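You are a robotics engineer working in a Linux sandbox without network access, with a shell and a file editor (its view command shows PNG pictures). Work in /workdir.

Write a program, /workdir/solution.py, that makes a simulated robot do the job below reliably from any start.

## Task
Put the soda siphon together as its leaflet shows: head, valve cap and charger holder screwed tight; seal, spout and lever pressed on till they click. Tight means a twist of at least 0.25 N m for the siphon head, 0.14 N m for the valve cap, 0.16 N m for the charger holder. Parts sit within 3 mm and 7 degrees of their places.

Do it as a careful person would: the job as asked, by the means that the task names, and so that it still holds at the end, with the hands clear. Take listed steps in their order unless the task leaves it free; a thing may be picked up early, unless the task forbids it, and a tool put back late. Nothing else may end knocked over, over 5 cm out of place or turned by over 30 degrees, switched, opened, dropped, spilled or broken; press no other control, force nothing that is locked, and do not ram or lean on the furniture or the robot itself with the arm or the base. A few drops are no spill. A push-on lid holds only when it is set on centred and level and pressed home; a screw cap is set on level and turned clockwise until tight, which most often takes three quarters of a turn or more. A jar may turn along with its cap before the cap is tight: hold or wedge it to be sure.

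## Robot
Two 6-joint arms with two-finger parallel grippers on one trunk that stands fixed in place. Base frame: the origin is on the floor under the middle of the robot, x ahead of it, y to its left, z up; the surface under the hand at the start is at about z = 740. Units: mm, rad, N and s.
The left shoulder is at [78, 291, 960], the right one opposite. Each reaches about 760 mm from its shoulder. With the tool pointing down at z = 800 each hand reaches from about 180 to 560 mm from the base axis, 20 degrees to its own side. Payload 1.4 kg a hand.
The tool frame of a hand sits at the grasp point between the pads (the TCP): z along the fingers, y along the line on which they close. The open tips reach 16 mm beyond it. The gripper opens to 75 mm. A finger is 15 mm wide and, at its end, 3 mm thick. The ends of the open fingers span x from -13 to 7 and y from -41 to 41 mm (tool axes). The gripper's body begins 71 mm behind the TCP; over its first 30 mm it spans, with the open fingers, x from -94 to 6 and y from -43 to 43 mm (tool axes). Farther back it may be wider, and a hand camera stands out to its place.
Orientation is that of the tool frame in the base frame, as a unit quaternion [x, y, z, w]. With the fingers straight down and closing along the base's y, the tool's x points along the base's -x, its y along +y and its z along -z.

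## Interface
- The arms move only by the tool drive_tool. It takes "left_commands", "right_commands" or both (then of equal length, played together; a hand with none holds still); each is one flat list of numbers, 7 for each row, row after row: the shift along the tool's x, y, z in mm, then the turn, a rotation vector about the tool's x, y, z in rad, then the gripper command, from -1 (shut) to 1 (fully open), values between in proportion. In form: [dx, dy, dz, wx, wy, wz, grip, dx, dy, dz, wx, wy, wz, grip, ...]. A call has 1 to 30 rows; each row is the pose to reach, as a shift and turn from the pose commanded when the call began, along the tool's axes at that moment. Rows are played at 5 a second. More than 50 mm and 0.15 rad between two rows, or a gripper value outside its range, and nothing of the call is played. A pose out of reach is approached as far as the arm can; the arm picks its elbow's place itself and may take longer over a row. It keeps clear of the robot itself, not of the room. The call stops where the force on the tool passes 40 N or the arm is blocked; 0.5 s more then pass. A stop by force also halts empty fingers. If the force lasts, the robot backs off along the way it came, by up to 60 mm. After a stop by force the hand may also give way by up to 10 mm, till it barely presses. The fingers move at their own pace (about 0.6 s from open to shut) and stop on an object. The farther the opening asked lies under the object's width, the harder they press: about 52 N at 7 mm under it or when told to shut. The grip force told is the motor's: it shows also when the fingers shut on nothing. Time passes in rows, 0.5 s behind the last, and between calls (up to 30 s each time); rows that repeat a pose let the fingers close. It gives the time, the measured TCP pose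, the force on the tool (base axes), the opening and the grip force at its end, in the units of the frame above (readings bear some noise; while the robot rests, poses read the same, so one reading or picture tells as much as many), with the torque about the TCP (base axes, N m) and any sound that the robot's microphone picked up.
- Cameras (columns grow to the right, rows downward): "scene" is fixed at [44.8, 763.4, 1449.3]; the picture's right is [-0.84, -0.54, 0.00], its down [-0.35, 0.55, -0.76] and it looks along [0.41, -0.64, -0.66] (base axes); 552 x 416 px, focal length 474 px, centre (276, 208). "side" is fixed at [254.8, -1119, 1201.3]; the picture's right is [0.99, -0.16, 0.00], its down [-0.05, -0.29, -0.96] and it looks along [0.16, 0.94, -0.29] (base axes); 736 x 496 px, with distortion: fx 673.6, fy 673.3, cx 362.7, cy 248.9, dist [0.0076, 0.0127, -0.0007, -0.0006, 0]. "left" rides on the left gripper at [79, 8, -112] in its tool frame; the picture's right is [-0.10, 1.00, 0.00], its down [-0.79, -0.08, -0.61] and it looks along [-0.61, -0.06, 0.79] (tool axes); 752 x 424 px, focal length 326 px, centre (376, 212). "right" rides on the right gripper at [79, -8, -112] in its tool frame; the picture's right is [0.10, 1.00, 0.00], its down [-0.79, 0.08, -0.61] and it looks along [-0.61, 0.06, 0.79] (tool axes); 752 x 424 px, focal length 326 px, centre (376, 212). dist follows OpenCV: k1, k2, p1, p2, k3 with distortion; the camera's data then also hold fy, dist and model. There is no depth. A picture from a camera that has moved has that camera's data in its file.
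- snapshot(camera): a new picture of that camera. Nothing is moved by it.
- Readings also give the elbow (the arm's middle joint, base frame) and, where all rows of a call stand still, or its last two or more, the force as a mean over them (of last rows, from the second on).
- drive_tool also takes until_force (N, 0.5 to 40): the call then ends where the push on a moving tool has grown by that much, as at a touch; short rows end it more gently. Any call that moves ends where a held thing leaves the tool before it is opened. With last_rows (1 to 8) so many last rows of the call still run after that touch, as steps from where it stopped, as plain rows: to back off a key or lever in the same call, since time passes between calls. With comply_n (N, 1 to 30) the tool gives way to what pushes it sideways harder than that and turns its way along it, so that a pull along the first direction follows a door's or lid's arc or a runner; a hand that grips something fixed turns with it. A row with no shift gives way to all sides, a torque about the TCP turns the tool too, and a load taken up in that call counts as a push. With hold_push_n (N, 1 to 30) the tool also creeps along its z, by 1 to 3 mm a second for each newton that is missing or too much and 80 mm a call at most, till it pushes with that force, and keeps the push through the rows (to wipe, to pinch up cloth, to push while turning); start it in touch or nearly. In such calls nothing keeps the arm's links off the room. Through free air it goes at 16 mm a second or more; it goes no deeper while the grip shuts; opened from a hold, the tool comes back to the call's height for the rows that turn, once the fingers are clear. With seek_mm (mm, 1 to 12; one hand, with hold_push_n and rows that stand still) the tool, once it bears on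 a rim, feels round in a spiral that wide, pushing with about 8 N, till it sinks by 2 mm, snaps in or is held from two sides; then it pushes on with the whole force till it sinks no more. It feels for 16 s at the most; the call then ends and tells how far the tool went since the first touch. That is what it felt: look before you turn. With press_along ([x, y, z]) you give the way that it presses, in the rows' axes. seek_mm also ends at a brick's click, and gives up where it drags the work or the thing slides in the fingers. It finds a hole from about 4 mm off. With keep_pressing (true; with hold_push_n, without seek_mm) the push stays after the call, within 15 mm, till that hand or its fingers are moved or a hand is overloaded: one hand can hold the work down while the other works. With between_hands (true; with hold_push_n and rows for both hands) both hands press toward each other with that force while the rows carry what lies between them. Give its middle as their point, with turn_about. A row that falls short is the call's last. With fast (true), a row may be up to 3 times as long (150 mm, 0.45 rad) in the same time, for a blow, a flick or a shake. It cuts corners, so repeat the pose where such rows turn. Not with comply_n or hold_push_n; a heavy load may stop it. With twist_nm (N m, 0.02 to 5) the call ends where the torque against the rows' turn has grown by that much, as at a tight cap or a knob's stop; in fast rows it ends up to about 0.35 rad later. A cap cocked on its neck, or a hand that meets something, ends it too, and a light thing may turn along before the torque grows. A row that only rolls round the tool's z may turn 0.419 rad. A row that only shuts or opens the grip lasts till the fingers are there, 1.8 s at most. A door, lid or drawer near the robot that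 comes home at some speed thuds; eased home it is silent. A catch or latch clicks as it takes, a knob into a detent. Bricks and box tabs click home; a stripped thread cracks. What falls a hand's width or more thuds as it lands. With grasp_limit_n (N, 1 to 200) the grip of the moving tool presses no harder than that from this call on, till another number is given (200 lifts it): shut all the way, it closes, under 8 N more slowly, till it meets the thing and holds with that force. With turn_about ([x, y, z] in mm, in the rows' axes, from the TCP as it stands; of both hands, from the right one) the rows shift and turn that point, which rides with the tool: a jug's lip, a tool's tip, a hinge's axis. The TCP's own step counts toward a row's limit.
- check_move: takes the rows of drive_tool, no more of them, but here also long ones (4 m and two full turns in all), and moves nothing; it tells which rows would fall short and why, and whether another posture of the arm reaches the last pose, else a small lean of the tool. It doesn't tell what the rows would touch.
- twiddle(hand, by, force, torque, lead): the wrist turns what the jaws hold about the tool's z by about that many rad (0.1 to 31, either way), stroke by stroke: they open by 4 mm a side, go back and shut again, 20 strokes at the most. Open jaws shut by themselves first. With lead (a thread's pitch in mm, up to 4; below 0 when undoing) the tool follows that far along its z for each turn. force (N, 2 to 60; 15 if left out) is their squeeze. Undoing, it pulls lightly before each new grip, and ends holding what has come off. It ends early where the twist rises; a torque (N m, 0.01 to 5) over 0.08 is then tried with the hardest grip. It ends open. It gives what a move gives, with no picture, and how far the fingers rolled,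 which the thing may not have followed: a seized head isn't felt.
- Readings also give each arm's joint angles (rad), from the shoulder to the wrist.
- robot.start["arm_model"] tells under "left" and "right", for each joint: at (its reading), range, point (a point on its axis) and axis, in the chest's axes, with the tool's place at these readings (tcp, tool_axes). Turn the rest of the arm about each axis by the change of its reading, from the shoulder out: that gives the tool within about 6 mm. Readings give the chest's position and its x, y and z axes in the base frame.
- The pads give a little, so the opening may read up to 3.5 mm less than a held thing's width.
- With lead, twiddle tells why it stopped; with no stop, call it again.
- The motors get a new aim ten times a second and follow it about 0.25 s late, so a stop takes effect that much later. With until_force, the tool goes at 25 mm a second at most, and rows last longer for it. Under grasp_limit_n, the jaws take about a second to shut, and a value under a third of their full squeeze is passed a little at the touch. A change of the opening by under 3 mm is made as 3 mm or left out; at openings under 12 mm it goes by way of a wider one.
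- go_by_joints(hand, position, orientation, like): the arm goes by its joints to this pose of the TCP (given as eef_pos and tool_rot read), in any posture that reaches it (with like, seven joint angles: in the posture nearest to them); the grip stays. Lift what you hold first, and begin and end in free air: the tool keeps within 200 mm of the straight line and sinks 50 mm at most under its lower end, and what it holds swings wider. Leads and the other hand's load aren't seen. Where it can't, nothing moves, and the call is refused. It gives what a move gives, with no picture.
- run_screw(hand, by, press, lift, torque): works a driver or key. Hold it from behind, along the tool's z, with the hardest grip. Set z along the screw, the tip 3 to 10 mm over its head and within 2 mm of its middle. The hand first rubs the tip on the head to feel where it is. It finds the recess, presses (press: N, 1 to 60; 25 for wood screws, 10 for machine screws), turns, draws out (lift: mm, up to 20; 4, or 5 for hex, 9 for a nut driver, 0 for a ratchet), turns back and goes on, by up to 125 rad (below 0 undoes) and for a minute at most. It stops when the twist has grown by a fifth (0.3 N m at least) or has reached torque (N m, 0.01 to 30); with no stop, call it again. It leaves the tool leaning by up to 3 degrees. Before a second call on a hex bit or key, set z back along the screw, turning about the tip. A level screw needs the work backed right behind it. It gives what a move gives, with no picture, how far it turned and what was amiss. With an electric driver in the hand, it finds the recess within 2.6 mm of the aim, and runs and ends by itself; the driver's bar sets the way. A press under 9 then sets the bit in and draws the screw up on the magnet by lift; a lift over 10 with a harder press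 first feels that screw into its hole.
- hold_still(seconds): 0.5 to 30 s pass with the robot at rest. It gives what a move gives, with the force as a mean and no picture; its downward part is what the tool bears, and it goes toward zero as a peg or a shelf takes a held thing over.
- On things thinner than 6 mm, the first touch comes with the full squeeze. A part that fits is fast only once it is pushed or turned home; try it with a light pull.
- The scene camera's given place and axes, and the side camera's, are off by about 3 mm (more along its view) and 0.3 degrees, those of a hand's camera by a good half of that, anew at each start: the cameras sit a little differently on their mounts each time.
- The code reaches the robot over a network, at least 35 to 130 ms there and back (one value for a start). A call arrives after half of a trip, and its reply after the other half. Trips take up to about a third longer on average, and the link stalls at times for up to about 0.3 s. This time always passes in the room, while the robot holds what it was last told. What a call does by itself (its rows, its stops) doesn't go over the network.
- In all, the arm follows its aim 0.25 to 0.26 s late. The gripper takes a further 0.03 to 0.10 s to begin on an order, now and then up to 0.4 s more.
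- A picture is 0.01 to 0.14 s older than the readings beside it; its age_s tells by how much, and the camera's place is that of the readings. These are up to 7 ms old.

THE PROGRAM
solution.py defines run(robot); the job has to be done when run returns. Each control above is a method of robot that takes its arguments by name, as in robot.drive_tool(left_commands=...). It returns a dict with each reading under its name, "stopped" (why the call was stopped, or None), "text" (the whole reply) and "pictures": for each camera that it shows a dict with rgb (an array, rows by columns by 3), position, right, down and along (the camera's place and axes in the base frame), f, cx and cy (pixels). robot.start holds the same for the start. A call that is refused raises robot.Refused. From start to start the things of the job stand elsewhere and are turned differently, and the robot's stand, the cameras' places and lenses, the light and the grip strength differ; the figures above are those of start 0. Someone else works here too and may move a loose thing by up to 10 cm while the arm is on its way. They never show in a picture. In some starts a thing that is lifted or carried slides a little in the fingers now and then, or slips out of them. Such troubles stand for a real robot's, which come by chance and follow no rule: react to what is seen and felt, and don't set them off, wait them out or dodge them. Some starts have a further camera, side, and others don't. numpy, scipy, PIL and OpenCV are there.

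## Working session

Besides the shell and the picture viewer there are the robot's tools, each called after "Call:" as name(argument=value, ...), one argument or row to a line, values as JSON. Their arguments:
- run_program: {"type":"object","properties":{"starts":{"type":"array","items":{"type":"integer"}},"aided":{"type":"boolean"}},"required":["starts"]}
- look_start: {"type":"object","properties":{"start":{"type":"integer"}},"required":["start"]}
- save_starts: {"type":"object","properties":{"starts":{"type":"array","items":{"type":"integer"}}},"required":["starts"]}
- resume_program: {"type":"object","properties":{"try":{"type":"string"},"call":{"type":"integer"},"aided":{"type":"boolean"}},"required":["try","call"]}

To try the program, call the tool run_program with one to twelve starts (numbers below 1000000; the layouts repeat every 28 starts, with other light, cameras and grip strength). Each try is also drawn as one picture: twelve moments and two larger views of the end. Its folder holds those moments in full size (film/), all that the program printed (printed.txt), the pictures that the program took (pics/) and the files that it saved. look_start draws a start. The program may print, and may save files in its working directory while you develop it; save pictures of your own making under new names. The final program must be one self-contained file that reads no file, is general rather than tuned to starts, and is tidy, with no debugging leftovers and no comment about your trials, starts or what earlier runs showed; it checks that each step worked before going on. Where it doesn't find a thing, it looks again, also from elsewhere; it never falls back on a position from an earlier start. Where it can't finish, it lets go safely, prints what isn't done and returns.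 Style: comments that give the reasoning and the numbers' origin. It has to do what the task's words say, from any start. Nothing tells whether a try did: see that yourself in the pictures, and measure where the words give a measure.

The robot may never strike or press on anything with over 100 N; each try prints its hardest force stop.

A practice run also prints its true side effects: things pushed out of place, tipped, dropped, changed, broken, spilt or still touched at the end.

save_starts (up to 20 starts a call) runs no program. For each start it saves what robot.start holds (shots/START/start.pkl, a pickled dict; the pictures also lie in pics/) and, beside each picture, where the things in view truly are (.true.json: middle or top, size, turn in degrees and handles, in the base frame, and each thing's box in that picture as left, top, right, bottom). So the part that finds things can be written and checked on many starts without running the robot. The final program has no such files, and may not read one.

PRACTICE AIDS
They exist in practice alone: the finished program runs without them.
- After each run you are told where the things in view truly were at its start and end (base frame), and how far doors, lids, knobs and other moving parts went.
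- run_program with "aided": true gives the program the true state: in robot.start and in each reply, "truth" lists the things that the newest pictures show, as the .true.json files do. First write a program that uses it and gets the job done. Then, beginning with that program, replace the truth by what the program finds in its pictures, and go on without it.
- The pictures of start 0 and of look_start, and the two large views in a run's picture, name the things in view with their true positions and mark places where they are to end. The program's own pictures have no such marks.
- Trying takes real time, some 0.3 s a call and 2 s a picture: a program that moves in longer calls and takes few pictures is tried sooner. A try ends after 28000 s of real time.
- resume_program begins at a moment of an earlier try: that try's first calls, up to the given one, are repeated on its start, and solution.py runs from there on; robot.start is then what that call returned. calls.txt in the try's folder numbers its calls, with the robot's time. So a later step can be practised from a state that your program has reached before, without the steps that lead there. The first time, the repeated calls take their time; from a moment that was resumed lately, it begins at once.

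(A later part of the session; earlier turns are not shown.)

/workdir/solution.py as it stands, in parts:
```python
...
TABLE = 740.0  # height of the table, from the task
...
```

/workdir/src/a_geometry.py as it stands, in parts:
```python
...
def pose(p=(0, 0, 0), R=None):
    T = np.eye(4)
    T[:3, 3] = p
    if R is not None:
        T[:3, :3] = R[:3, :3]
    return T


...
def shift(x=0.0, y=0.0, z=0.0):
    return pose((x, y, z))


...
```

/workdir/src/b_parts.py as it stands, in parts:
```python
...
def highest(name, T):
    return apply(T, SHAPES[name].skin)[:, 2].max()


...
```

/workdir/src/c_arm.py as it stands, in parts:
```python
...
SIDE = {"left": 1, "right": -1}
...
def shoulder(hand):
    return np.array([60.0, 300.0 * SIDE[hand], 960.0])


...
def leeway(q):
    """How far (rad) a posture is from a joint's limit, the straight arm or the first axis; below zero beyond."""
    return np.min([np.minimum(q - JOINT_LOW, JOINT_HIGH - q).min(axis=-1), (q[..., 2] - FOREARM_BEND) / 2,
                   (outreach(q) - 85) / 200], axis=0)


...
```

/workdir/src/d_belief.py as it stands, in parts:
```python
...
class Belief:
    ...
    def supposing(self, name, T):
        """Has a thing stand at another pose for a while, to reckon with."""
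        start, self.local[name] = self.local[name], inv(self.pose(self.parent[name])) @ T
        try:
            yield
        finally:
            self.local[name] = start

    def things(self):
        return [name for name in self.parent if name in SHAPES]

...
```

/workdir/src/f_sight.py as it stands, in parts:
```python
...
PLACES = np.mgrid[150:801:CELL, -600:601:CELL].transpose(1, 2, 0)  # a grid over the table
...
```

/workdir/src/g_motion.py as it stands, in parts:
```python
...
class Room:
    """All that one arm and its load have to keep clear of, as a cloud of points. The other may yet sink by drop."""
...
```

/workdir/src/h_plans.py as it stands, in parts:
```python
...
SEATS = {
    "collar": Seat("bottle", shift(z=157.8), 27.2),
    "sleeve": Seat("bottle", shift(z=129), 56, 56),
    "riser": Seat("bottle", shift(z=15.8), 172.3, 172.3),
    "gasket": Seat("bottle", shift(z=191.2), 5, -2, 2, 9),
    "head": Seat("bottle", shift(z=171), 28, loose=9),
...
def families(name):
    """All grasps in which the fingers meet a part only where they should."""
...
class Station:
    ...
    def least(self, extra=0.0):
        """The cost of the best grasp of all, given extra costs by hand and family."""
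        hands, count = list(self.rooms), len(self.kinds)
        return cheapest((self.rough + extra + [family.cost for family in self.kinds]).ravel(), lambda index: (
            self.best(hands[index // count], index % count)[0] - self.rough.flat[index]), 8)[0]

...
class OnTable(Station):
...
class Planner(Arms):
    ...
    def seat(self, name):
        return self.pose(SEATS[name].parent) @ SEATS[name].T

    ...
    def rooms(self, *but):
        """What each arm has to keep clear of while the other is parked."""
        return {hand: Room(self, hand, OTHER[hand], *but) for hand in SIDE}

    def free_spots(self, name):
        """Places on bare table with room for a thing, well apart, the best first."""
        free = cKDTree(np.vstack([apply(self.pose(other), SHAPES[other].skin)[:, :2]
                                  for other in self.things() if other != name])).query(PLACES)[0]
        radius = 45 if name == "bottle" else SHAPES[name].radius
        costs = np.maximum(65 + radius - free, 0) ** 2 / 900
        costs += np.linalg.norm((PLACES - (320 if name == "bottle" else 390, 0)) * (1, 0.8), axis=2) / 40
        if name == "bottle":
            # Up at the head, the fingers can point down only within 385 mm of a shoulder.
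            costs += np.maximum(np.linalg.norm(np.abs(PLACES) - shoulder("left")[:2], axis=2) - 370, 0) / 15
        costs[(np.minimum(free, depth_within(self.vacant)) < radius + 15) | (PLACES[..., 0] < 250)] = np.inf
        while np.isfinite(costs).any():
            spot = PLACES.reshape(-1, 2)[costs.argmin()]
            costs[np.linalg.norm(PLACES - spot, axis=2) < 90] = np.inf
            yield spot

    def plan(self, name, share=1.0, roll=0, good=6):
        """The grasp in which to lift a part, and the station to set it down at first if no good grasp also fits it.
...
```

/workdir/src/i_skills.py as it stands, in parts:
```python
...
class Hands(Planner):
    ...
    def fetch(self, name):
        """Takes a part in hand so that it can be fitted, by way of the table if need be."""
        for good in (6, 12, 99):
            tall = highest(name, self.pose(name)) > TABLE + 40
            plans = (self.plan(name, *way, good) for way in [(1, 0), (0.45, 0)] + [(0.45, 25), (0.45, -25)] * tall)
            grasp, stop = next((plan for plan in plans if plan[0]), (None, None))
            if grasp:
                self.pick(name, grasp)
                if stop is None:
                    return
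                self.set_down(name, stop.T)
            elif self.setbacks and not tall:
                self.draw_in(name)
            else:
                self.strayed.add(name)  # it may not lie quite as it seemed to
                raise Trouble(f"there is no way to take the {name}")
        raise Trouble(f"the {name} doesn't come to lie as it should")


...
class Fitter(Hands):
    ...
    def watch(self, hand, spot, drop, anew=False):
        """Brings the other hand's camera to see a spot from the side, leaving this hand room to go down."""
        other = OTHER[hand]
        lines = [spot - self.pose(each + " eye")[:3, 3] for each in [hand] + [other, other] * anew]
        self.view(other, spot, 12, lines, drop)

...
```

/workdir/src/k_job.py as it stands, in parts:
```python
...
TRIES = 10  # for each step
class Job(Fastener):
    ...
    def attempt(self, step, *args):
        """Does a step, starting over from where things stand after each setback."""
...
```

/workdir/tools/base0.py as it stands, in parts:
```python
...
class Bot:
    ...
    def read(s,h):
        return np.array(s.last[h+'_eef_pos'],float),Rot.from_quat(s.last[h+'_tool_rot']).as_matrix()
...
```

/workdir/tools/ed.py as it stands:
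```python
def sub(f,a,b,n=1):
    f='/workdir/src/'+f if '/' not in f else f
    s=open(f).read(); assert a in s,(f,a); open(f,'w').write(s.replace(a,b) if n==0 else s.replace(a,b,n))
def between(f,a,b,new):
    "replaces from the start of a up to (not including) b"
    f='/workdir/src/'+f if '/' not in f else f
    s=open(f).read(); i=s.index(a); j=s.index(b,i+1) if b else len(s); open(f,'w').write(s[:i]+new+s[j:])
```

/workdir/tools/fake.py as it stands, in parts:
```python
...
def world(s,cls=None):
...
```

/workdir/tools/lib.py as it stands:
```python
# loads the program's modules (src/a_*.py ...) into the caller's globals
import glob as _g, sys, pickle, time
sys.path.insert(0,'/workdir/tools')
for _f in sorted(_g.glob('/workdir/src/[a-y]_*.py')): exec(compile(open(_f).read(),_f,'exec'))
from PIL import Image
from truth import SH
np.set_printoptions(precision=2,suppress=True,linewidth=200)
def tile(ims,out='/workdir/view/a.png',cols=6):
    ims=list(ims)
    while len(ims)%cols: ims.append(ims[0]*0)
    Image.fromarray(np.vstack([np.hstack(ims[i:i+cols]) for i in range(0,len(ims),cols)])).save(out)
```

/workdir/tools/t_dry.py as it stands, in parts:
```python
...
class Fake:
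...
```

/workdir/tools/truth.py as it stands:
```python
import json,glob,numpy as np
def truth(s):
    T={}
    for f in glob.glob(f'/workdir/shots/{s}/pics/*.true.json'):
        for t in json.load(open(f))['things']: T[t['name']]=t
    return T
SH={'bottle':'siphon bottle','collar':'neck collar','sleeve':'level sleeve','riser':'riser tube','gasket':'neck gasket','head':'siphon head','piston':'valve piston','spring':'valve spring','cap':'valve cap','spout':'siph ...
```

```bash
cd /workdir && cat src/k_job.py src/z_debug.py tools/t_dry.py tools/full.py
```

```text
# ---------------------------------------------------------------------------
# The job
# ---------------------------------------------------------------------------

TRIES = 10  # for each step


class Job(Fastener):
    def effort(self, name):
        """The cost of what is still to do with a part, as the siphon now stands."""
        cost = self.stroke(name)[0] if name in THREADS else self.pressing(name)[0] if name in CLICKS else 0
        if name in self.seated:
            return cost
        rooms, kinds = self.rooms(name), families(name)
        here, seat = OnTable(self, rooms, name, self.pose(name), kinds), OnSeat(self, rooms, name, self.seat(name), kinds)
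        # A grasp that can't be had where the part lies can be had after setting it down elsewhere,
        # and what can't be fastened as it stands may yet be after another turn.
        return seat.least(np.minimum(here.rough, np.minimum.reduceat(here.bias(), here.starts[:-1]) + 4)) + min(cost, 12)

    def orient(self, name):
        """Turns the siphon so that a seat off its axis lies well for the hands."""
        if not SEATS[name].T[:2, 3].any():
            return
        turns = np.arange(0, 360, 30)

        def turned(index, reckon):
            with self.supposing("bottle", self.pose("bottle") @ turn("z", -turns[index])):
                return reckon(name)

        costs = (turns > 0) * 2 + turns / 180 + [turned(index, self.effort) for index in range(len(turns))]
        _, index = cheapest(costs, lambda index: 0 if name in self.seated or turned(index, self.plan)[0] else 50, 6)
        if index:
            self.turn_siphon(turns[index])

    def mount(self, name):
        if self.parent[name] == SEATS[name].parent and name not in self.seated:
            if not self.sits(name, []) and name in self.strayed:
                raise Trouble(f"the {name} isn't on its seat")
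        if self.parent[name] in SIDE and self.setbacks % 3 == 2:
            self.set_down(name)  # a new grasp may do better
        if name not in self.seated:
            if self.parent[name] not in SIDE:
                self.orient(name)
                self.fetch(name)
            self.carry(name)
            self.insert(name)
            self.release(name)
        if name in THREADS or (name in CLICKS and not self.clicked):
            if self.effort(name) > 8:
                self.orient(name)
            (self.screw if name in THREADS else self.press)(name)
        self.done.append(name)

    def back_off(self):
        """Ends any push, and takes the hands out of the work."""
        for hand in SIDE:
            if self.force[hand].any():
                self.bear(hand, np.zeros(3))
        # An empty hand that is in the clear goes first, as it may be in the other's way.
        clearances = {hand: Room(self, hand, OTHER[hand]).clearance_at(self.q[hand]) for hand in SIDE}
        for hand in sorted(SIDE, key=lambda hand: (bool(self.load(hand)), -clearances[hand])):
            name = self.load(hand)
            if name:
                self.fingers(hand, 0)
                if not self.grips(hand, self.held[hand].width):
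                    self.lose(name)
                    name = None
            if self.over_seat(name):
                self.slide(hand, shift(z=max(SEATS[name].entry + HOVER - self.height(name), 0)) @ self.pose(hand), 6)
            elif not name and clearances[hand] < 15:
                self.fingers(hand, self.opening[hand] + PLAY)
                self.withdraw(hand, BACK)
            elif not name:
                self.park(hand)

    def recover(self):
        """Finds again what has strayed. Setbacks that go on may come from the siphon having been moved."""
        if self.setbacks % 3 == 0 and "bottle" in self.parent.values():
            self.strayed.add("bottle")
        for name in self.things():
            if name in self.strayed:
                self.seek(name)

    def attempt(self, step, *args):
        """Does a step, starting over from where things stand after each setback."""
        for self.setbacks in range(TRIES):
            try:
                if self.setbacks:
                    self.back_off()
                    if step != self.finish:
                        self.recover()
                return step(*args)
            except (Trouble, self.robot.Refused) as trouble:
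                print(f"Setback: {trouble}.")
        raise Trouble("too many setbacks")

    def finish(self):
        """Leaves both hands empty and clear of everything."""
        self.back_off()
        for hand in SIDE:
            if name := self.load(hand):
                self.set_down(name)
        for hand in SIDE:
            self.park(hand)

    def work(self):
        self.attempt(self.begin)
        self.attempt(self.move_bottle)
        for name in SEATS:
            self.clicked = False
            self.attempt(self.mount, name)


def run(robot):
    job = Job(robot)
    try:
        job.work()
        print("The siphon is put together.", *[f"The {name} was put in, but not seen in place." for name in job.presumed])
    except Trouble:
        print("Not done:", ", ".join(name for name in SEATS if name not in job.done))
    try:
        job.attempt(job.finish)
    except Trouble:
        print("Not done: taking the hands clear.")


# ======================= development harness (not part of the final program) =======================
import pickle, time, base64, zlib, traceback
from PIL import Image
np.set_printoptions(precision=2, suppress=True, linewidth=220)
TRUE = {'bottle':'siphon bottle','collar':'neck collar','sleeve':'level sleeve','riser':'riser tube','gasket':'neck gasket','head':'siphon head','piston':'valve piston','spring':'valve spring','cap':'valve cap','spout':'siphon spout','seal':'inlet seal','charger':'gas charger','holder':'charger holder','lever':'siphon lever'}
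LOG = open('log.txt', 'w', buffering=1) if 'OFFLINE' not in globals() else None
CALLS = LOG and open('calls.pkl', 'wb')
def log(*a):
    if LOG: print(*a, file=LOG)

class Spy:
    def __init__(s, robot, n=0): s.r, s.n, s.start, s.Refused, s.truth = robot, n, robot.start, robot.Refused, {}
    def __getattr__(s, k):
        f = getattr(s.r, k)
        def call(**kw):
            s.n += 1; r = f(**kw)
            if r.get('time_s', 0) > 3900: raise SystemError('time cap')
            for t in r.get('truth') or []: s.truth[t['name']] = t
            if k != 'snapshot' and 'time_s' in r:
                h = kw.get('hand') or ('left' if 'left_commands' in kw else 'right'); c = kw.get(h + '_commands', [])
                pickle.dump((s.n, k, kw, {a: b for a, b in r.items() if a not in ('pictures', 'truth')}), CALLS); CALLS.flush()
                extra = [l for l in r['text'].split('\n') if l and not l.startswith(('left_', 'right_', 'time_s', 'chest', 'left joints allow', 'right joints allow'))]
                log(f"  #{s.n} {r['time_s']:.1f} {k[:5]} {h[0]} n{len(c)//7}", np.array(c[-7:]), {a: b for a, b in kw.items() if 'commands' not in a} or '', '->', r[h + '_eef_pos'], 'F', r[h + '_ft_force'], 'M', r[h + '_ft_torque'], 'w', r[h + '_gripper_width'], r[h + '_gripper_force'], extra or '')
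            return r
        return call

_see = Sight.see
def see(self, picture, names, others=True):
    before = {n: (self.pose(n), self.spread(n, self.recall(picture))) for n in self.things()}; T0 = picture.T
    seen = _see(self, picture, names, others)
    if LOG and others:
        n = getattr(picture, 'n', self.robot.n); self.recall(picture); im = cv2.resize(picture.rgb, None, fx=2, fy=2, interpolation=cv2.INTER_CUBIC)
        for name in self.things():
            o = Outline(picture, SHAPES[name], self.pose(name), self.bodies(name))
            for u in o.uv * 2 + 0.5: cv2.circle(im, (int(u[0] * 16), int(u[1] * 16)), 8, {True: (0, 255, 0), False: (255, 0, 255), None: (0, 200, 255)}[seen.get(name)], -1, cv2.LINE_AA, 4)
        Image.fromarray(picture.rgb).save(f'r{n:04d}.png'); Image.fromarray(im[::-1, ::-1]).save(f'o{n:04d}.jpg', quality=85)
        held = [m for m in self.things() if self.parent[m] in SIDE]
        log(f'  #{n} look {picture.hand[0]}', 'seen', ' '.join(m.upper() if m in names else m[:3] for m in seen if seen[m]), '| MISSED' * (not all(seen.values())), *[m.upper() if m in names else m[:3] for m in seen if not seen[m]],
            *[f'| {m} rel {offs(self, m)} sd {np.sqrt(np.diag(self.spread(m, SEATS[m].parent))) * (1, 1, 1, 57, 57, 57)}' for m in held if m in SEATS])
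        pickle.dump((picture.hand, picture.T, {m: self.pose(m) for m in self.things()}, {h: (self.pose(h), self.opening[h]) for h in SIDE}, seen, T0, before, np.median(self.whites[picture.hand], axis=0)), open(f'o{n:04d}.pkl', 'wb'))
    return seen
Sight.see = see
_snap = Arms.snap
def snap(self, hand):
    p = _snap(self, hand); p.n = self.robot.n; return p
Arms.snap = snap

def offs(self, m):
    D = inv(pose(self.seat(m)[:3, 3])) @ self.pose(m)
    return np.r_[D[:3, 3], np.degrees(D[:2, 2])]

def tr(self, *names):
    return {n: (t['centre'], t['foot_top_z'], t['tilt'], t['yaw']) for n in names if (t := self.robot.truth.get(TRUE[n]))}

def checkpoint(self, tag):
    d = {k: v for k, v in self.__dict__.items() if k not in ('robot', 'last', 'album', 'latest', 'chance')}
    d['held'] = {h: g and g.__dict__ for h, g in self.held.items()}
    pickle.dump((self.robot.n, d), open(f'cp_{tag}.pkl', 'wb')); log('CHECKPOINT', tag, self.robot.n)

def start(robot, cls):
    if 'RESUME' in globals():
        n, d = pickle.loads(zlib.decompress(base64.b64decode(RESUME[min(RESUME, key=lambda t: abs(t - robot.start['time_s']))]))); self = cls(Spy(robot, n)); self.__dict__.update(d); self.take(robot.start)
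        self.held = {h: g and Hold(**g) for h, g in self.held.items()}
        return self
    return cls(Spy(robot))

def brief(f):
    def run(robot):
        try: f(robot)
        except Exception as e:
            log(traceback.format_exc()); print('EXC', repr(e), [f'{x.name}:{x.lineno}' for x in traceback.extract_tb(e.__traceback__)][-4:])
    return run

_lower = Fitter.lower
def lower(self, name, goal, aside):
    o = offs(self, name); ok = _lower(self, name, goal, aside); log('PECK', name, ok, 'aim', np.array(aside)[:2], 'from', o, 'to', offs(self, name)); return ok
Fitter.lower = lower

def traced(cls, name, tag=False):
    f = getattr(cls, name)
    def g(self, *a, **k):
        if tag and LOG: checkpoint(self, f'{self.robot.n}_{name}_{a[0] if a else ""}')
        log('>>', name, *[x for x in a if isinstance(x, (str, int, float, np.integer))]); t = time.time()
        try: r = f(self, *a, **k)
        except Trouble as e: log('!!', name, e); raise
        if name in ('tighten', 'push', 'sits'): log('<<', name, r, self.clicked)
        if name in ('release', 'screw', 'press'): log('<<', name, a[0], offs(self, a[0]).round(1), 'yaw', round(heading((inv(self.seat(a[0])) @ self.pose(a[0]))[:3, 0]), 1), tr(self, a[0], 'head'))
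        return r
    setattr(cls, name, g)
for _n in 'draw_in watch survey inspect seek pick set_down carry sits turn_siphon tighten straighten push orient back_off recover release'.split(): traced(Job, _n)
for _n in 'mount insert screw press move_bottle'.split(): traced(Job, _n, True)
# dry run of the whole job with perfect arms and no pictures: finds exceptions, missing plans and routes
exec(open('/workdir/tools/fake.py').read())
import traceback
EDGE={0:230,1:280,2:280,4:320,5:220,6:270,7:310,9:270,10:270,11:370,12:270,15:220,16:220,17:220}
class Fake:
    class Refused(Exception): pass
    def __init__(s,w): s.w=w; s.T={h:w.read[h] for h in SIDE}; s.g=dict.fromkeys(SIDE,75.); s.t=0; s.n=0; s.width=0; s.turned=0; s.catch=0; s.cmd=dict(s.T); s.push=False
    def drive_tool(s,**kw):
        h='left' if 'left_commands' in kw else 'right'; rows=np.reshape(kw[h+'_commands'],(-1,7)); s.n+=1; s.t+=len(rows)/5+.7; stop=None; text=''
        assert len(rows)<=30; P=[pose()]+[pose(r[:3],rot(r[3:6])) for r in rows]
        for a,b in zip(P,P[1:]):
            d=gap(a,b)
            if np.linalg.norm(d[:3])>50 or np.linalg.norm(d[3:])>.15: raise s.Refused(f'row too long {d}')
        if not(s.w.force[h].any() or s.push): 
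            for p in P:
                if leeway(joints(h,s.T[h]@p))<-.05: print('   beyond limits',joints(h,s.T[h]@p)); break
        if not s.push: s.T[h]=s.T[h]@P[-1]
        want=(rows[-1,6]+1)*37.5; s.g[h]=want if want>1 else s.width-1
        if 'twist_nm' in kw:
            s.turned+=1
            if s.turned%7==0: stop='twist'
        r=dict(stopped=stop,text=text,time_s=s.t,heard='snap' if s.push and s.w.force[h][2]<-15 else '')
        for k in SIDE:
            r.update({k+'_eef_pos':s.T[k][:3,3],k+'_tool_rot':Rotation.from_matrix(s.T[k][:3,:3]).as_quat(),k+'_joint angles':np.insert(joints(k,s.T[k]),2,0),k+'_gripper_width':s.g[k],k+'_ft_force':np.zeros(3),k+'_ft_torque':np.array([0,0,.7])})
        return r
class Dry(Job):
    def look(s,hands,*wanted): s.robot.n+=len(hands); return dict.fromkeys(wanted,True)
    def snap(s,h): s.robot.n+=1
    def see(s,p,wanted,others=True): return dict.fromkeys(wanted,True)
    def squeeze(s,name,hand,width,force): s.robot.width=width; super().squeeze(name,hand,width,force)
    def bear(s,h,f):
        s.robot.push=True; r=super().bear(h,f); s.robot.push=False; return r
    def lower(s,name,goal,aside):
        s.robot.catch+=1
        if s.robot.catch<=CATCH: super().lower(name,SEATS[name].entry,aside); return False
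        s.robot.catch=0; return super().lower(name,goal,aside)
    def pick(s,m,g): s.out.append(f'{m[:3]} {g.hand[0]}{g.cost:.1f}/{angle(g.T[:3,2],-UP):.0f}'); super().pick(m,g)
    def turn_siphon(s,d): s.out.append(f'turn{d}'); super().turn_siphon(d)
    def fetch(s,m):
        try: super().fetch(m)
        except Trouble as e:
            pickle.dump((0,{k:v for k,v in s.__dict__.items() if k not in('robot','last','chance','held')}),open(f'/tmp/fetch{n}{m}.pkl','wb')); raise
    def seek(s,m): s.strayed.discard(m)
    def draw_in(s,m): s.out.append('DRAW'); super().draw_in(m)
    def low_way(s,h,g):
        p=super().low_way(h,g); s.out.append('low '+(str([int((T@s.local['bottle'])[2,3]-TABLE) for T in p[::3]]).replace(' ','') if p else 'NONE')); return p
    def recover(s): s.strayed.clear()
    def view(s,*a):
        v=super().view(*a)
        if not v: s.out.append('NOVIEW')
        return v
    def screw(s,m):
        s.robot.turned=0; super().screw(m)
    def tighten(s,h,mid,tq):
        for m in THREADS:
            if m in s.seated and m not in s.done: s.local[m]=s.local[m]@shift(z=-s.height(m))
        return super().tighten(h,mid,tq)
_route=Room.route
def route(s,a,b,m):
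    try: return _route(s,a,b,m)
    except Trouble:
        print('   route',s.hand,[x.name for x in traceback.extract_stack()][-6:-2],a,b,'clear',round(s.clearance_at(a),1),round(s.clearance_at(b),1),'out',outreach(a).round(),outreach(b).round(),chain(s.hand,a)[0][:3,3],chain(s.hand,b)[0][:3,3])
        w=s.sight; pickle.dump((0,{k:v for k,v in w.__dict__.items() if k not in('robot','last','chance','held')}|dict(held=dict.fromkeys(SIDE),ab=(s.hand,a,b))),open(f'/tmp/route{n}.pkl','wb')); raise
Room.route=route
CATCH=int(sys.argv[1])
for n in map(int,sys.argv[2:]):
    w=world(n,Dry); t0=time.time(); w.out=[]; w.force={h:np.zeros(3) for h in SIDE}
    for h in SIDE: w.errors[h][:]=0
    near=min(w.pose(m)[0,3] for m in w.things()); w.vacant=PLACES[...,0]>EDGE.get(n,max(near-70,200)); w.robot=Fake(w); TRIES=3
    try:
        w.attempt(w.move_bottle); w.out[-1:]=[f'{x}>{w.pose("bottle")[:2,3].round()}' for x in w.out[-1:]]
        for m in SEATS:
            w.clicked=False
            try:
                if m not in w.parent: raise Trouble('?')
                w.attempt(w.mount,m)
            except Trouble as e:
                w.out.append(m.upper()+' FAILED'); w.add(m,SEATS[m].parent,SEATS[m].T,np.zeros((6,6))); w.seated.add(m); w.done.append(m); w.held=dict.fromkeys(SIDE); w.strayed.clear()
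        w.attempt(w.finish)
    except Exception: traceback.print_exc()
    print(n,' | '.join(w.out),f'cpu {time.time()-t0:.0f} robot {w.robot.t:.0f} calls {w.robot.n}',flush=True)
_run = run
@brief
def run(robot):
    global Job
    J = Job; job = start(robot, J); Job = lambda robot: job
    try: _run(robot)
    finally: Job = J; print('time', job.last['time_s'], 'calls', job.robot.n)
```

```bash
cd /workdir && export OPENBLAS_NUM_THREADS=1 && python - <<'E'
exec(open('tools/ed.py').read())
sub('i_skills.py','''            tall = highest(name, self.pose(name)) > TABLE + 40
            plans = (self.plan(name, *way, good) for way in [(1, 0), (0.45, 0)] + [(0.45, 25), (0.45, -25)] * tall)
''','''            tall = highest(name, self.pose(name)) > TABLE + 40
            ways = [(1, 0), (0.45, 0)] + ([(0.45, 25), (0.45, -25)] if tall else [])
            plans = (self.plan(name, *way, good) for way in ways)
''')
E
sed -i "s/> 3900: raise/> 6000: raise/" src/z_debug.py
(timeout 560 python tools/t_dry.py 0 1 3 > /tmp/d1.txt 2>&1 &) ; timeout 560 python tools/t_dry.py 0 23 6 > /tmp/d2.txt 2>&1; sleep 5; cat /tmp/d1.txt /tmp/d2.txt
```

```text
Setback: there is no way to take the collar.
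   route left ['carry', 'watch', 'view', 'view'] [-0.5  -0.04  1.65  1.29  1.58  0.03] [ 1.32  0.19  1.91  0.71  2.29 -0.99] clear 50.0 19.2 out 275.0 335.0 [ 300.  430. 1030.] [279.62   0.32 973.15]
   route left ['press', 'watch', 'view', 'view'] [-0.5  -0.04  1.65  1.29  1.58  0.03] [ 1.29 -0.01  2.27  0.07  2.01 -0.87] clear 50.0 27.4 out 275.0 298.0 [ 300.  430. 1030.] [261.24 -35.38 950.38]
   route right ['press', 'watch', 'view', 'view'] [-0.5  -0.04  1.65  1.29  1.58  0.03] [ 1.25  0.34  1.76  0.89  2.34 -0.73] clear 50.0 19.2 out 275.0 361.0 [ 300. -430. 1030.] [297.02 -16.07 960.85]
1 bot r1.7/40 | low NONE>[350. -40.] | DRAW | col l7.0/50 | sle r2.5/20 | ris l3.4/70 | gas l3.1/20 | hea r2.7/20 | pis r2.6/20 | spr r4.0/40 | cap r2.4/20 | turn90 | spo r6.3/70 | sea r4.0/20 | cha r1.0/30 | hol r2.0/120 | hol r1.6/90 | lev r2.6/90 cpu 112 robot 1450 calls 974
   route right ['carry', 'watch', 'view', 'view'] [-0.5  -0.04  1.65  1.29  1.58  0.03] [ 1.33 -0.04  2.46 -0.25  2.54 -1.85] clear 50.0 18.4 out 275.0 278.0 [ 300. -430. 1030.] [ 296.4   -14.51 1014.66]
3 bot l1.5/30 | low [25,20,20,20,20,20,26,35,35,36,39,40,40,40,35,23]>[300. -80.] | col l2.4/20 | sle l2.5/20 | ris l2.9/70 | gas l7.6/40 | hea l2.9/20 | pis l3.2/50 | spr r3.7/20 | cap r2.4/20 | spo l3.9/100 | spo l3.7/90 | sea r4.0/20 | cha l1.0/30 | hol r5.2/130 | hol l1.5/90 | turn330 | lev r4.9/60 | lev r4.3/90 cpu 109 robot 1619 calls 1032
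23 bot l1.0/20 | low [25,20,20,20,20,20,20,20,20,25]>[390. 380.] | col l5.8/50 | col l2.2/10 | sle l2.8/40 | ris l2.9/60 | gas l3.0/10 | hea r4.5/40 | hea l2.7/20 | pis l3.2/50 | spr r1.6/0 | spr l3.7/20 | cap l2.8/40 | spo l6.3/40 | sea r2.1/30 | sea l4.0/20 | cha l5.0/70 | hol r1.7/90 | turn120 | lev r2.2/90 cpu 147 robot 1667 calls 1040
   route left ['press', 'watch', 'view', 'view'] [-0.5  -0.04  1.65  1.29  1.58  0.03] [ 1.29  0.2   1.99  0.29  2.02 -1.57] clear 50.0 18.5 out 275.0 353.0 [ 300.  430. 1030.] [286.09 -85.23 964.15]
   route right ['carry', 'watch', 'view', 'view'] [-0.5  -0.04  1.65  1.29  1.58  0.03] [ 1.27  0.03  2.32  0.45  2.49 -0.76] clear 50.0 21.6 out 275.0 269.0 [ 300. -430. 1030.] [281.76 -91.22 943.12]
   route right ['press', 'watch', 'view', 'view'] [-0.5  -0.04  1.65  1.29  1.58  0.03] [ 1.28  0.32  1.95  0.9   2.53 -0.3 ] clear 50.0 23.2 out 275.0 327.0 [ 300. -430. 1030.] [279.33 -70.86 943.32]
   route right ['press', 'watch', 'view', 'view'] [-0.5  -0.04  1.65  1.29  1.58  0.03] [ 1.26 -0.04  2.46  0.41  2.59 -1.3 ] clear 50.0 18.6 out 275.0 240.0 [ 300. -430. 1030.] [ 290.56 -116.69  957.33]
   route right ['press', 'watch', 'view', 'view'] [-0.5  -0.04  1.65  1.29  1.58  0.03] [ 1.3   0.01  2.61 -0.56  2.73 -1.11] clear 50.0 20.1 out 275.0 262.0 [ 300. -430. 1030.] [297.23 -74.82 974.97]
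6 bot l2.2/50 | low [25,20,21,27,29,29,29,25,20,45,84,53,32,32,32,25,24]>[ 340. -120.] | col l2.9/30 | sle r2.6/30 | ris l3.7/80 | gas l3.4/30 | hea r2.9/30 | pis r2.7/20 | spr l4.0/30 | cap r2.4/20 | turn30 | spo r3.4/100 | spo r3.4/60 | sea l4.4/40 | cha l1.0/30 | hol r1.6/90 | lev r5.8/50 | lev r3.8/90 cpu 99 robot 1515 calls 991
```

```bash
cd /workdir && cat src/g_motion.py
```

```text
# ---------------------------------------------------------------------------
# Keeping clear of things, and moving
# ---------------------------------------------------------------------------

class Trouble(Exception):
    """A step didn't go as it should. The caller makes things safe and tries again."""


class NoWay(Trouble):
    """An arm can't get to where it should, and hasn't set out."""


BALL = unit(Shape(box(ROBOT, (-1, 1), (-1, 1), (-1, 1)), step=0.6).skin)
LEVERS = np.array([750, 700, 500, 300, 230, 150])  # the most that a point of the hand moves per rad of each joint
NEAR, FAR = 14.0, 50.0  # clearance beyond this doesn't matter to a hand at work, and to one on its way
PARKED = (300, 430, 1030, 30, 14)


def aimed(hand, x, y, z, yaw, lean):
    """A tool pose of the left hand, or its mirror image for the right one."""
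    return shift(x, SIDE[hand] * y, z) @ turn("z", SIDE[hand] * yaw) @ turn("y", -lean) @ DOWN


@functools.cache
def hand_points(hand, opening, coarse):
    """Points over a hand and the margin that each needs: none at the fingertips, 6 mm from the palm back."""
    points = np.vstack([apply(T, shape.skin) for shape, T in gripper(hand, pose(), opening)])
    tips = points[:, 2] > -25
    points = np.vstack([thinned(points[tips], 6 if coarse else 2.5), thinned(points[~tips], 14 if coarse else 10)])
    return points, np.interp(points[:, 2], (-70, -15), (6, 0))


class Room:
    """All that one arm and its load have to keep clear of, as a cloud of points. The other may yet sink by drop."""

    def __init__(self, sight, hand, *but, drop=0):
        self.sight, self.hand, other = sight, hand, OTHER[hand]
        names = [name for name in sight.things() if name not in but]
        clouds = {name: apply(sight.pose(name), SHAPES[name].skin) for name in names}
        load = [clouds.pop(name) for name in names if sight.root(name) == hand]
        self.load = thinned(apply(inv(sight.pose(hand)), np.vstack(load)), 5) if load else np.zeros((0, 3))
        if other not in but:
            arm = np.vstack([apply(sight.pose(other), hand_points(other, round(sight.opening[other]), False)[0])]
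                            + [middle + radius * BALL for middle, radius in zip(*limbs(other, sight.q[other]))]
                            + [clouds.pop(name) for name in names if sight.root(name) == other])
            clouds[other] = np.vstack([arm - sunk * UP for sunk in np.linspace(0, drop, math.ceil(drop / 15) + 1)])
        self.tree = cKDTree(np.vstack([TRUNK.skin, *clouds.values()]))

    def clearance(self, T, q, opening, travelling=False):
        """The least distance to anything. The table and the load count only for a travelling arm."""
        (points, margins), (middles, radii) = hand_points(self.hand, round(opening), travelling), limbs(self.hand, q)
        if travelling:
            points, margins = np.vstack([points, self.load]), np.r_[margins, np.zeros(len(self.load))]
        points = apply(T, points)
        above, far = min(points[:, 2].min(), (middles[:, 2] - radii).min()) - self.sight.floor, FAR if travelling else NEAR
        gaps = [far, (self.tree.query(points, distance_upper_bound=far + 6)[0] - margins).min(),
                (self.tree.query(middles)[0] - radii).min(), above / 2 if travelling else far * (above > 0.7)]
        if points[:, 0].min() < 220 + far:
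            # The robot goes by its readings, and keeps some 20 mm between its trunk and the hand as if that were open.
            read = apply(chain(self.hand, q)[0], hand_points(self.hand, OPEN, True)[0])
            gaps.append(TRUNK_TREE.query(read, distance_upper_bound=far + 20)[0].min() - 20)
        return min(gaps)

    def clearance_at(self, q):
        T = self.sight.corrected(self.hand, chain(self.hand, q)[0], error_terms(self.hand, q))
        return self.clearance(T, q, self.sight.opening[self.hand], True)

    def route(self, start, end, margins):
        """Joint angles to pass through on a short way that keeps clear, less only near its ends.

        It is sought once for each of the margins, among ever more postures.
        """
        ends = [(q, self.clearance_at(q) - 1.5) for q in (start, end)]
        inmost = min(100, outreach(start) - 10, outreach(end) - 10)

        def slack(q):
            needed = min(margin, *[spare + margin / 400 * np.abs(q - at) @ LEVERS for at, spare in ends])
            return min(self.clearance_at(q) - needed, outreach(q) - inmost)

        def passable(a, b):
            if any(slack(a + (b - a) * share) < 0 for share in (0.15, 0.5, 0.85, 0.05, 0.3, 0.7)):
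                return False
            way, length = 0, np.abs(b - a) @ LEVERS + 1e-6
            while way < length:
                spare = slack(a + (b - a) * way / length)
                if spare < 0:
                    return False
                way += spare + 8
            return True

        nodes, fresh, chance = [start, end], [joints(self.hand, aimed(self.hand, *PARKED))], self.sight.chance
        for q, up, back in itertools.product((start, end), (0, 60, 140), (0, 30, 70)):
            fresh.append(joints(self.hand, shift(z=up) @ chain(self.hand, q)[0] @ shift(z=-back)))
        known = {}
        for margin in margins:
            # The wrist's joints may meet their stops 0.1 rad before their readings do.
            nodes += [q for q in np.clip(fresh, JOINT_LOW + 0.14, JOINT_HIGH - 0.14)
                      if q[2] > FOREARM_BEND + 0.15 and chain(self.hand, q)[0][0, 3] > 170 and slack(q) > 0]
            cost = np.linalg.norm((np.array(nodes)[:, None] - nodes) * LEVERS, axis=2) + 80
            while True:
                total, before = dijkstra(cost, indices=1, return_predecessors=True)
                if np.isinf(total[0]):
                    break
                path = [0]
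                while path[-1] != 1:
                    path.append(before[path[-1]])
                # The first and the last leg are the likeliest to be barred.
                legs = list(zip(path, path[1:]))
                for i, j in [legs[0], legs[-1][::-1], *legs[1:-1]]:
                    key = (min(i, j), max(i, j), margin)
                    if key not in known:
                        known[key] = passable(nodes[i], nodes[j])
                    if not known[key]:
                        cost[i, j] = cost[j, i] = np.inf
                        break
                else:
                    return [nodes[i] for i in path]
            fresh = [start + (end - start) * share + chance.normal(0, 0.2 if share in (0, 1) else 0.4, 6)
                     for share in (*[0, 1] * 10, *chance.random(15))]
        raise NoWay(f"there is no clear way for the {self.hand} arm")


class Arms(Sight):
    """Moves the hands to where they are truly wanted, as far as the arms' errors are known."""

    def __init__(self, robot):
        super().__init__()
        self.robot, self.grip, self.chance = robot, dict.fromkeys(SIDE, OPEN), np.random.default_rng(0)
        self.force = {hand: np.zeros(3) for hand in SIDE}  # what each hand is made to push with
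        self.floor = TABLE + 185  # till the table has been seen, the bottle may stand anywhere
        self.clicked = False
        self.take(robot.start)

    def take(self, reply):
        self.last = reply
        self.clicked |= any(sound in reply.get("heard", "") for sound in ("snap", "click"))
        for hand in SIDE:
            T = pose(reply[hand + "_eef_pos"], Rotation.from_quat(reply[hand + "_tool_rot"]).as_matrix())
            self.note(hand, T, np.delete(reply[hand + "_joint angles"], 2))
            self.opening[hand] = reply[hand + "_gripper_width"]
        return reply

    def snap(self, hand):
        return self.develop(hand, self.robot.snapshot(camera=hand)["pictures"][hand])

    def play(self, hand, readings, force=None, **options):
        """Sends the tool through poses as it reads them, and changes its push to a force on the way.

        The poses count from the present reading, so a sag or a push stays.
        """
        forces = np.linspace(self.force[hand], self.force[hand] if force is None else force, len(readings) + 1)
        sent, *goals = [leading(hand, T, push) for T, push in zip([self.read[hand], *readings], forces)]
        grip = 2 * self.grip[hand] / OPEN - 1
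        rows = [float(value) for T in inv(sent) @ goals for value in (*T[:3, 3], *rotvec(T), grip)]
        reply = self.take(self.robot.drive_tool(**{hand + "_commands": rows}, **options))
        # After a stop the robot commands the pose that it reads, which ends any push.
        self.force[hand] = forces[-1] * (not reply["stopped"])
        return reply

    def bear(self, hand, force):
        """Pushes with a force on what the hand touches or holds."""
        return self.play(hand, [self.read[hand]] * (2 + int(np.linalg.norm(force - self.force[hand]) / 3)), force)

    def follow(self, hand, way, pace):
        """Follows a way (from 0..1 to a reading) at so many mm a row, easing in and out; nothing may stop it."""
        marks = [way(share) for share in np.linspace(0, 1, 9)]
        steps = np.array([gap(a, b) for a, b in zip(marks, marks[1:])]).reshape(-1, 2, 3)
        count = int(8 * (np.linalg.norm(steps, axis=2) / (pace, 0.0028 * pace)).max() * np.pi / 2) + 1
        shares = np.r_[(1 - np.cos(np.linspace(0, np.pi, count + 1))) / 2, 1]
        for rows in np.array_split(np.arange(1, len(shares)), len(shares) // 24 + 1):
            poses = np.array([way(share) for share in shares[rows[0] - 1:rows[-1] + 1]])
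            reply = self.play(hand, poses[1:])
            if reply["stopped"]:
                raise Trouble(f"the {hand} arm was stopped")
            if np.linalg.norm(gap(self.read[hand], poses[-1])[:3]) > 25:
                # The soft wrist may be held back by centimetres without a stop; the rows are then taken back.
                if "out of reach" not in reply["text"]:
                    self.play(hand, self.read[hand] @ inv(poses[-1]) @ poses[-2::-1])
                raise Trouble(f"the {hand} arm was held back")

    def slide(self, hand, goal, pace=20.0):
        """Moves the tool along a straight line."""
        start = self.pose(hand)
        if min(leeway(self.posture(hand, blend(start, goal, share))) for share in (0.5, 1)) < -0.03:
            raise Trouble(f"the {hand} arm can't reach where it should")
        self.follow(hand, lambda share: self.reading_for(hand, blend(start, goal, share)), pace)

    def thread(self, hand, poses, pace):
        """Moves the tool through poses that lie close together."""
        marks = np.cumsum([0] + [np.linalg.norm(gap(a, b)[:3]) + 0.1 for a, b in zip(poses, poses[1:])])

        def way(share):
            index, rest = divmod(min(np.interp(share, marks / marks[-1], range(len(poses))), len(poses) - 1.001), 1)
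            return self.reading_for(hand, blend(poses[int(index)], poses[int(index) + 1], rest))

        self.follow(hand, way, pace)

    def withdraw(self, hand, far):
        """Draws the tool straight back, as much of the way as the arm can."""
        goals = self.pose(hand) @ np.array([shift(z=-back) for back in np.linspace(0, far, 8)])
        self.slide(hand, goals[np.cumprod(leeway(self.posture(hand, goals[1:])) > -0.015).sum()])

    def step(self, hand, way, pace=3.0, **options):
        """Shifts the tool from where it was last sent, without turning it."""
        count = min(int(np.linalg.norm(way) / pace) + 1, 28)
        shares = [*np.arange(1, count + 1) / count, 1]
        return self.play(hand, [pose(share * np.array(way)) @ self.read[hand] for share in shares], **options)

    def spin(self, hand, middle, degrees, **options):
        """Turns the tool clockwise about an upright axis; tells how far it went."""
        start = self.pose(hand)
        self.play(hand, [self.reading_for(hand, pose(middle) @ turn("z", -a) @ pose(-middle) @ start)
                         for a in np.linspace(0, degrees, int(abs(degrees) / 6) + 2)[1:]], **options)
        return -math.degrees(gap(start, self.pose(hand))[5])

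    def settle(self, hand, goal, point=(0, 0, 12), within=0.5):
        """Brings a point of the tool near its goal.

        Friction lets each move land some 0.4 mm off by chance, so only a share of each miss is made up for.
        """
        for _ in range(6):
            miss = apply(goal, point) - apply(self.pose(hand), point)
            if np.linalg.norm(miss * (1, 1, 0.6)) < within:
                break
            self.step(hand, miss * np.interp(np.linalg.norm(miss), (1, 3), (0.5, 0.9)))

    def travel(self, hand, goal, opening=None, margins=(20, 20, 20, 13, 13, 13, 9, 9)):
        """Takes the tool to a goal by a way that is clear, and sets the fingers at whichever end there is room."""
        end, room = joints(hand, self.reading_for(hand, goal)), Room(self, hand)
        if leeway(end) < -0.02:
            raise NoWay(f"the {hand} arm can't reach where it should")
        here, behind = (room.clearance_at(joints(hand, self.read[hand] @ shift(z=-back))) for back in (0, 35))
        if not len(room.load) and here < 8 and behind > here + 3:
            self.withdraw(hand, 35)
        if opening and opening != self.grip[hand] and room.clearance(self.pose(hand), self.q[hand], opening, True) > 8:
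            self.fingers(hand, opening)
        for b in room.route(joints(hand, self.read[hand]), end, margins)[1:]:
            a = joints(hand, self.read[hand])
            self.follow(hand, lambda share: chain(hand, a + (b - a) * share)[0], 40.0)
        if opening and opening != self.grip[hand]:
            self.fingers(hand, opening)

    def fingers(self, hand, opening, **options):
        self.grip[hand] = min(opening, OPEN)
        self.play(hand, [self.read[hand]] * 3, **options)
```

```bash
cd /workdir && export OPENBLAS_NUM_THREADS=1 && cat > tools/t_hem.py <<'E'
exec(open('/workdir/tools/fake.py').read())
EDGE={0:230,1:280,2:280,4:320,5:220,6:270,7:310,9:270,10:270,11:370,12:270,15:220,16:220,17:220}
for n in map(int,sys.argv[1:]):
    w=world(n,Job); w.force={h:np.zeros(3) for h in SIDE}
    for h in SIDE: w.errors[h][:]=0
    near=min(w.pose(m)[0,3] for m in w.things()); w.vacant=PLACES[...,0]>EDGE.get(n,max(near-70,200))
    print(n,'bottle',w.pose('bottle')[:2,3].round(), {m[:3]:w.pose(m)[:2,3].round().astype(int).tolist() for m in w.things()})
    for spot in itertools.islice(w.free_spots('bottle'),6):
        out=[]
        with contextlib.ExitStack() as stack:
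            stack.enter_context(w.supposing("bottle", shift(*spot, TABLE)))
            for name in SEATS:
                c=OnTable(w, w.rooms(), name, w.pose(name), families(name)).least()
                if c>6: out.append(f'{name[:3]}{c:.0f}')
                stack.enter_context(w.supposing(name, w.seat(name)))
        print('  ',spot,*out,flush=True)
E
timeout 560 python tools/t_hem.py 23 1
```

```text
23 bottle [486. 132.] {'bot': [486, 132], 'col': [707, 80], 'sle': [604, 28], 'ris': [397, 277], 'gas': [401, 46], 'hea': [680, -117], 'pis': [439, -219], 'spr': [549, -239], 'cap': [538, -116], 'spo': [484, -166], 'sea': [633, -233], 'cha': [770, 176], 'hol': [402, 1], 'lev': [418, -381], 'blo': [626, 190]}
   [ 390 -130] spoinf chainf
   [390 380] chainf
   [430 130] col7 chainf
   [390 470] chainf
   [460 220] chainf
   [ 390 -470] chainf
1 bottle [ 635. -179.] {'bot': [635, -179], 'col': [742, 85], 'sle': [508, -121], 'ris': [487, 158], 'gas': [402, 97], 'hea': [497, -304], 'pis': [420, -201], 'spr': [607, -40], 'cap': [488, -182], 'spo': [350, -268], 'sea': [373, -148], 'cha': [504, -26], 'hol': [551, -405], 'lev': [370, -421]}
   [350 -40] colinf
   [400 300] colinf
   [350 380] colinf
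   [430 -90] colinf
   [350 470] colinf
   [440 390] colinf
```

```bash
cd /workdir && export OPENBLAS_NUM_THREADS=1 && python - <<'E'
exec(open('tools/ed.py').read())
sub('h_plans.py','''            # Up at the head, the fingers can point down only within 385 mm of a shoulder.
            costs += np.maximum(np.linalg.norm(np.abs(PLACES) - shoulder("left")[:2], axis=2) - 370, 0) / 15
''','''            # Up at the head, the fingers can point down only within 385 mm of a shoulder. The other hand has to watch.
            near, far = np.sort([np.linalg.norm(PLACES - shoulder(hand)[:2], axis=2) for hand in SIDE], axis=0)
            costs += np.maximum(near - 370, 0) / 15 + np.maximum(far - 600, 0) / 30
''')
E
cat > tools/t_low.py <<'E'
src=open('/workdir/tools/t_dry.py').read()
exec(src[:src.index('CATCH=int')])
_cl=Room.clearance
for n in map(int,sys.argv[1:]):
    w=world(n,Dry); t0=time.time(); w.out=[]; w.force={h:np.zeros(3) for h in SIDE}
    for h in SIDE: w.errors[h][:]=0
    near=min(w.pose(m)[0,3] for m in w.things()); w.vacant=PLACES[...,0]>EDGE.get(n,max(near-70,200)); w.robot=Fake(w); TRIES=3
    _lw=Planner.low_way
    def lw(s,h,g):
        rec=[]
        def cl(r,T,q,o,travelling=False):
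            c=_cl(r,T,q,o,travelling); rec.append((T[:3,3].round().tolist(),round(c,1),round(float(leeway(q)),2))); return 99
        Room.clearance=cl
        try: p=_lw(s,h,g)
        finally: Room.clearance=_cl
        if min(r[1] for r in rec)<=5 or min(r[2] for r in rec)<=0:
            for r in rec: print('    ',r)
        return _lw(s,h,g)
    Planner.low_way=lw
    w.attempt(w.move_bottle); Planner.low_way=_lw
    print(n,w.out,w.pose('bottle')[:2,3].round(),flush=True)
E
timeout 560 python tools/t_low.py 1 23
```

```text
     ([631.0, -179.0, 946.0], 14.0, 0.34)
     ([620.0, -174.0, 941.0], 14.0, 0.39)
     ([614.0, -168.0, 941.0], 14.0, 0.41)
     ([606.0, -160.0, 941.0], 14.0, 0.43)
     ([598.0, -150.0, 941.0], 14.0, 0.45)
     ([592.0, -140.0, 944.0], 14.0, 0.45)
     ([588.0, -130.0, 946.0], 14.0, 0.45)
     ([586.0, -120.0, 949.0], 14.0, 0.43)
     ([584.0, -110.0, 951.0], 14.0, 0.42)
     ([582.0, -100.0, 954.0], 14.0, 0.4)
     ([580.0, -90.0, 954.0], 14.0, 0.38)
     ([578.0, -80.0, 954.0], 14.0, 0.36)
     ([576.0, -70.0, 954.0], 14.0, 0.35)
     ([576.0, -60.0, 954.0], 14.0, 0.31)
     ([576.0, -50.0, 954.0], 14.0, 0.28)
     ([576.0, -40.0, 954.0], 14.0, 0.24)
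     ([576.0, -30.0, 954.0], 14.0, 0.18)
     ([574.0, -20.0, 954.0], 14.0, 0.12)
     ([572.0, -10.0, 954.0], 14.0, -0.01)
     ([570.0, 0.0, 954.0], 14.0, -0.04)
     ([566.0, 8.0, 954.0], 14.0, -0.06)
     ([560.0, 17.0, 951.0], 14.0, -0.07)
     ([554.0, 25.0, 949.0], 14.0, -0.07)
     ([546.0, 31.0, 946.0], 14.0, -0.06)
     ([536.0, 37.0, 944.0], 14.0, -0.03)
     ([526.0, 43.0, 941.0], 14.0, -0.01)
     ([516.0, 47.0, 941.0], 14.0, 0.05)
     ([506.0, 49.0, 941.0], 14.0, 0.13)
     ([496.0, 49.0, 941.0], 14.0, 0.19)
     ([486.0, 47.0, 941.0], 14.0, 0.25)
     ([476.0, 43.0, 941.0], 14.0, 0.3)
     ([466.0, 37.0, 941.0], 14.0, 0.36)
     ([456.0, 29.0, 941.0], 14.0, 0.41)
     ([446.0, 21.0, 941.0], 14.0, 0.46)
     ([436.0, 11.0, 941.0], 14.0, 0.51)
     ([426.0, 1.0, 941.0], 14.0, 0.55)
     ([416.0, -9.0, 941.0], 14.0, 0.59)
     ([406.0, -19.0, 941.0], 14.0, 0.63)
     ([396.0, -27.0, 941.0], 14.0, 0.66)
     ([386.0, -33.0, 941.0], 14.0, 0.68)
     ([376.0, -37.0, 941.0], 14.0, 0.69)
     ([366.0, -39.0, 941.0], 14.0, 0.68)
     ([358.0, -39.0, 941.0], 14.0, 0.66)
     ([352.0, -39.0, 941.0], 14.0, 0.65)
     ([346.0, -39.0, 946.0], 14.0, 0.61)
1 ['bot r1.7/40', 'low NONE'] [350. -40.]
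23 ['bot l1.0/20', 'low [25,20,20]'] [430. 130.]
```

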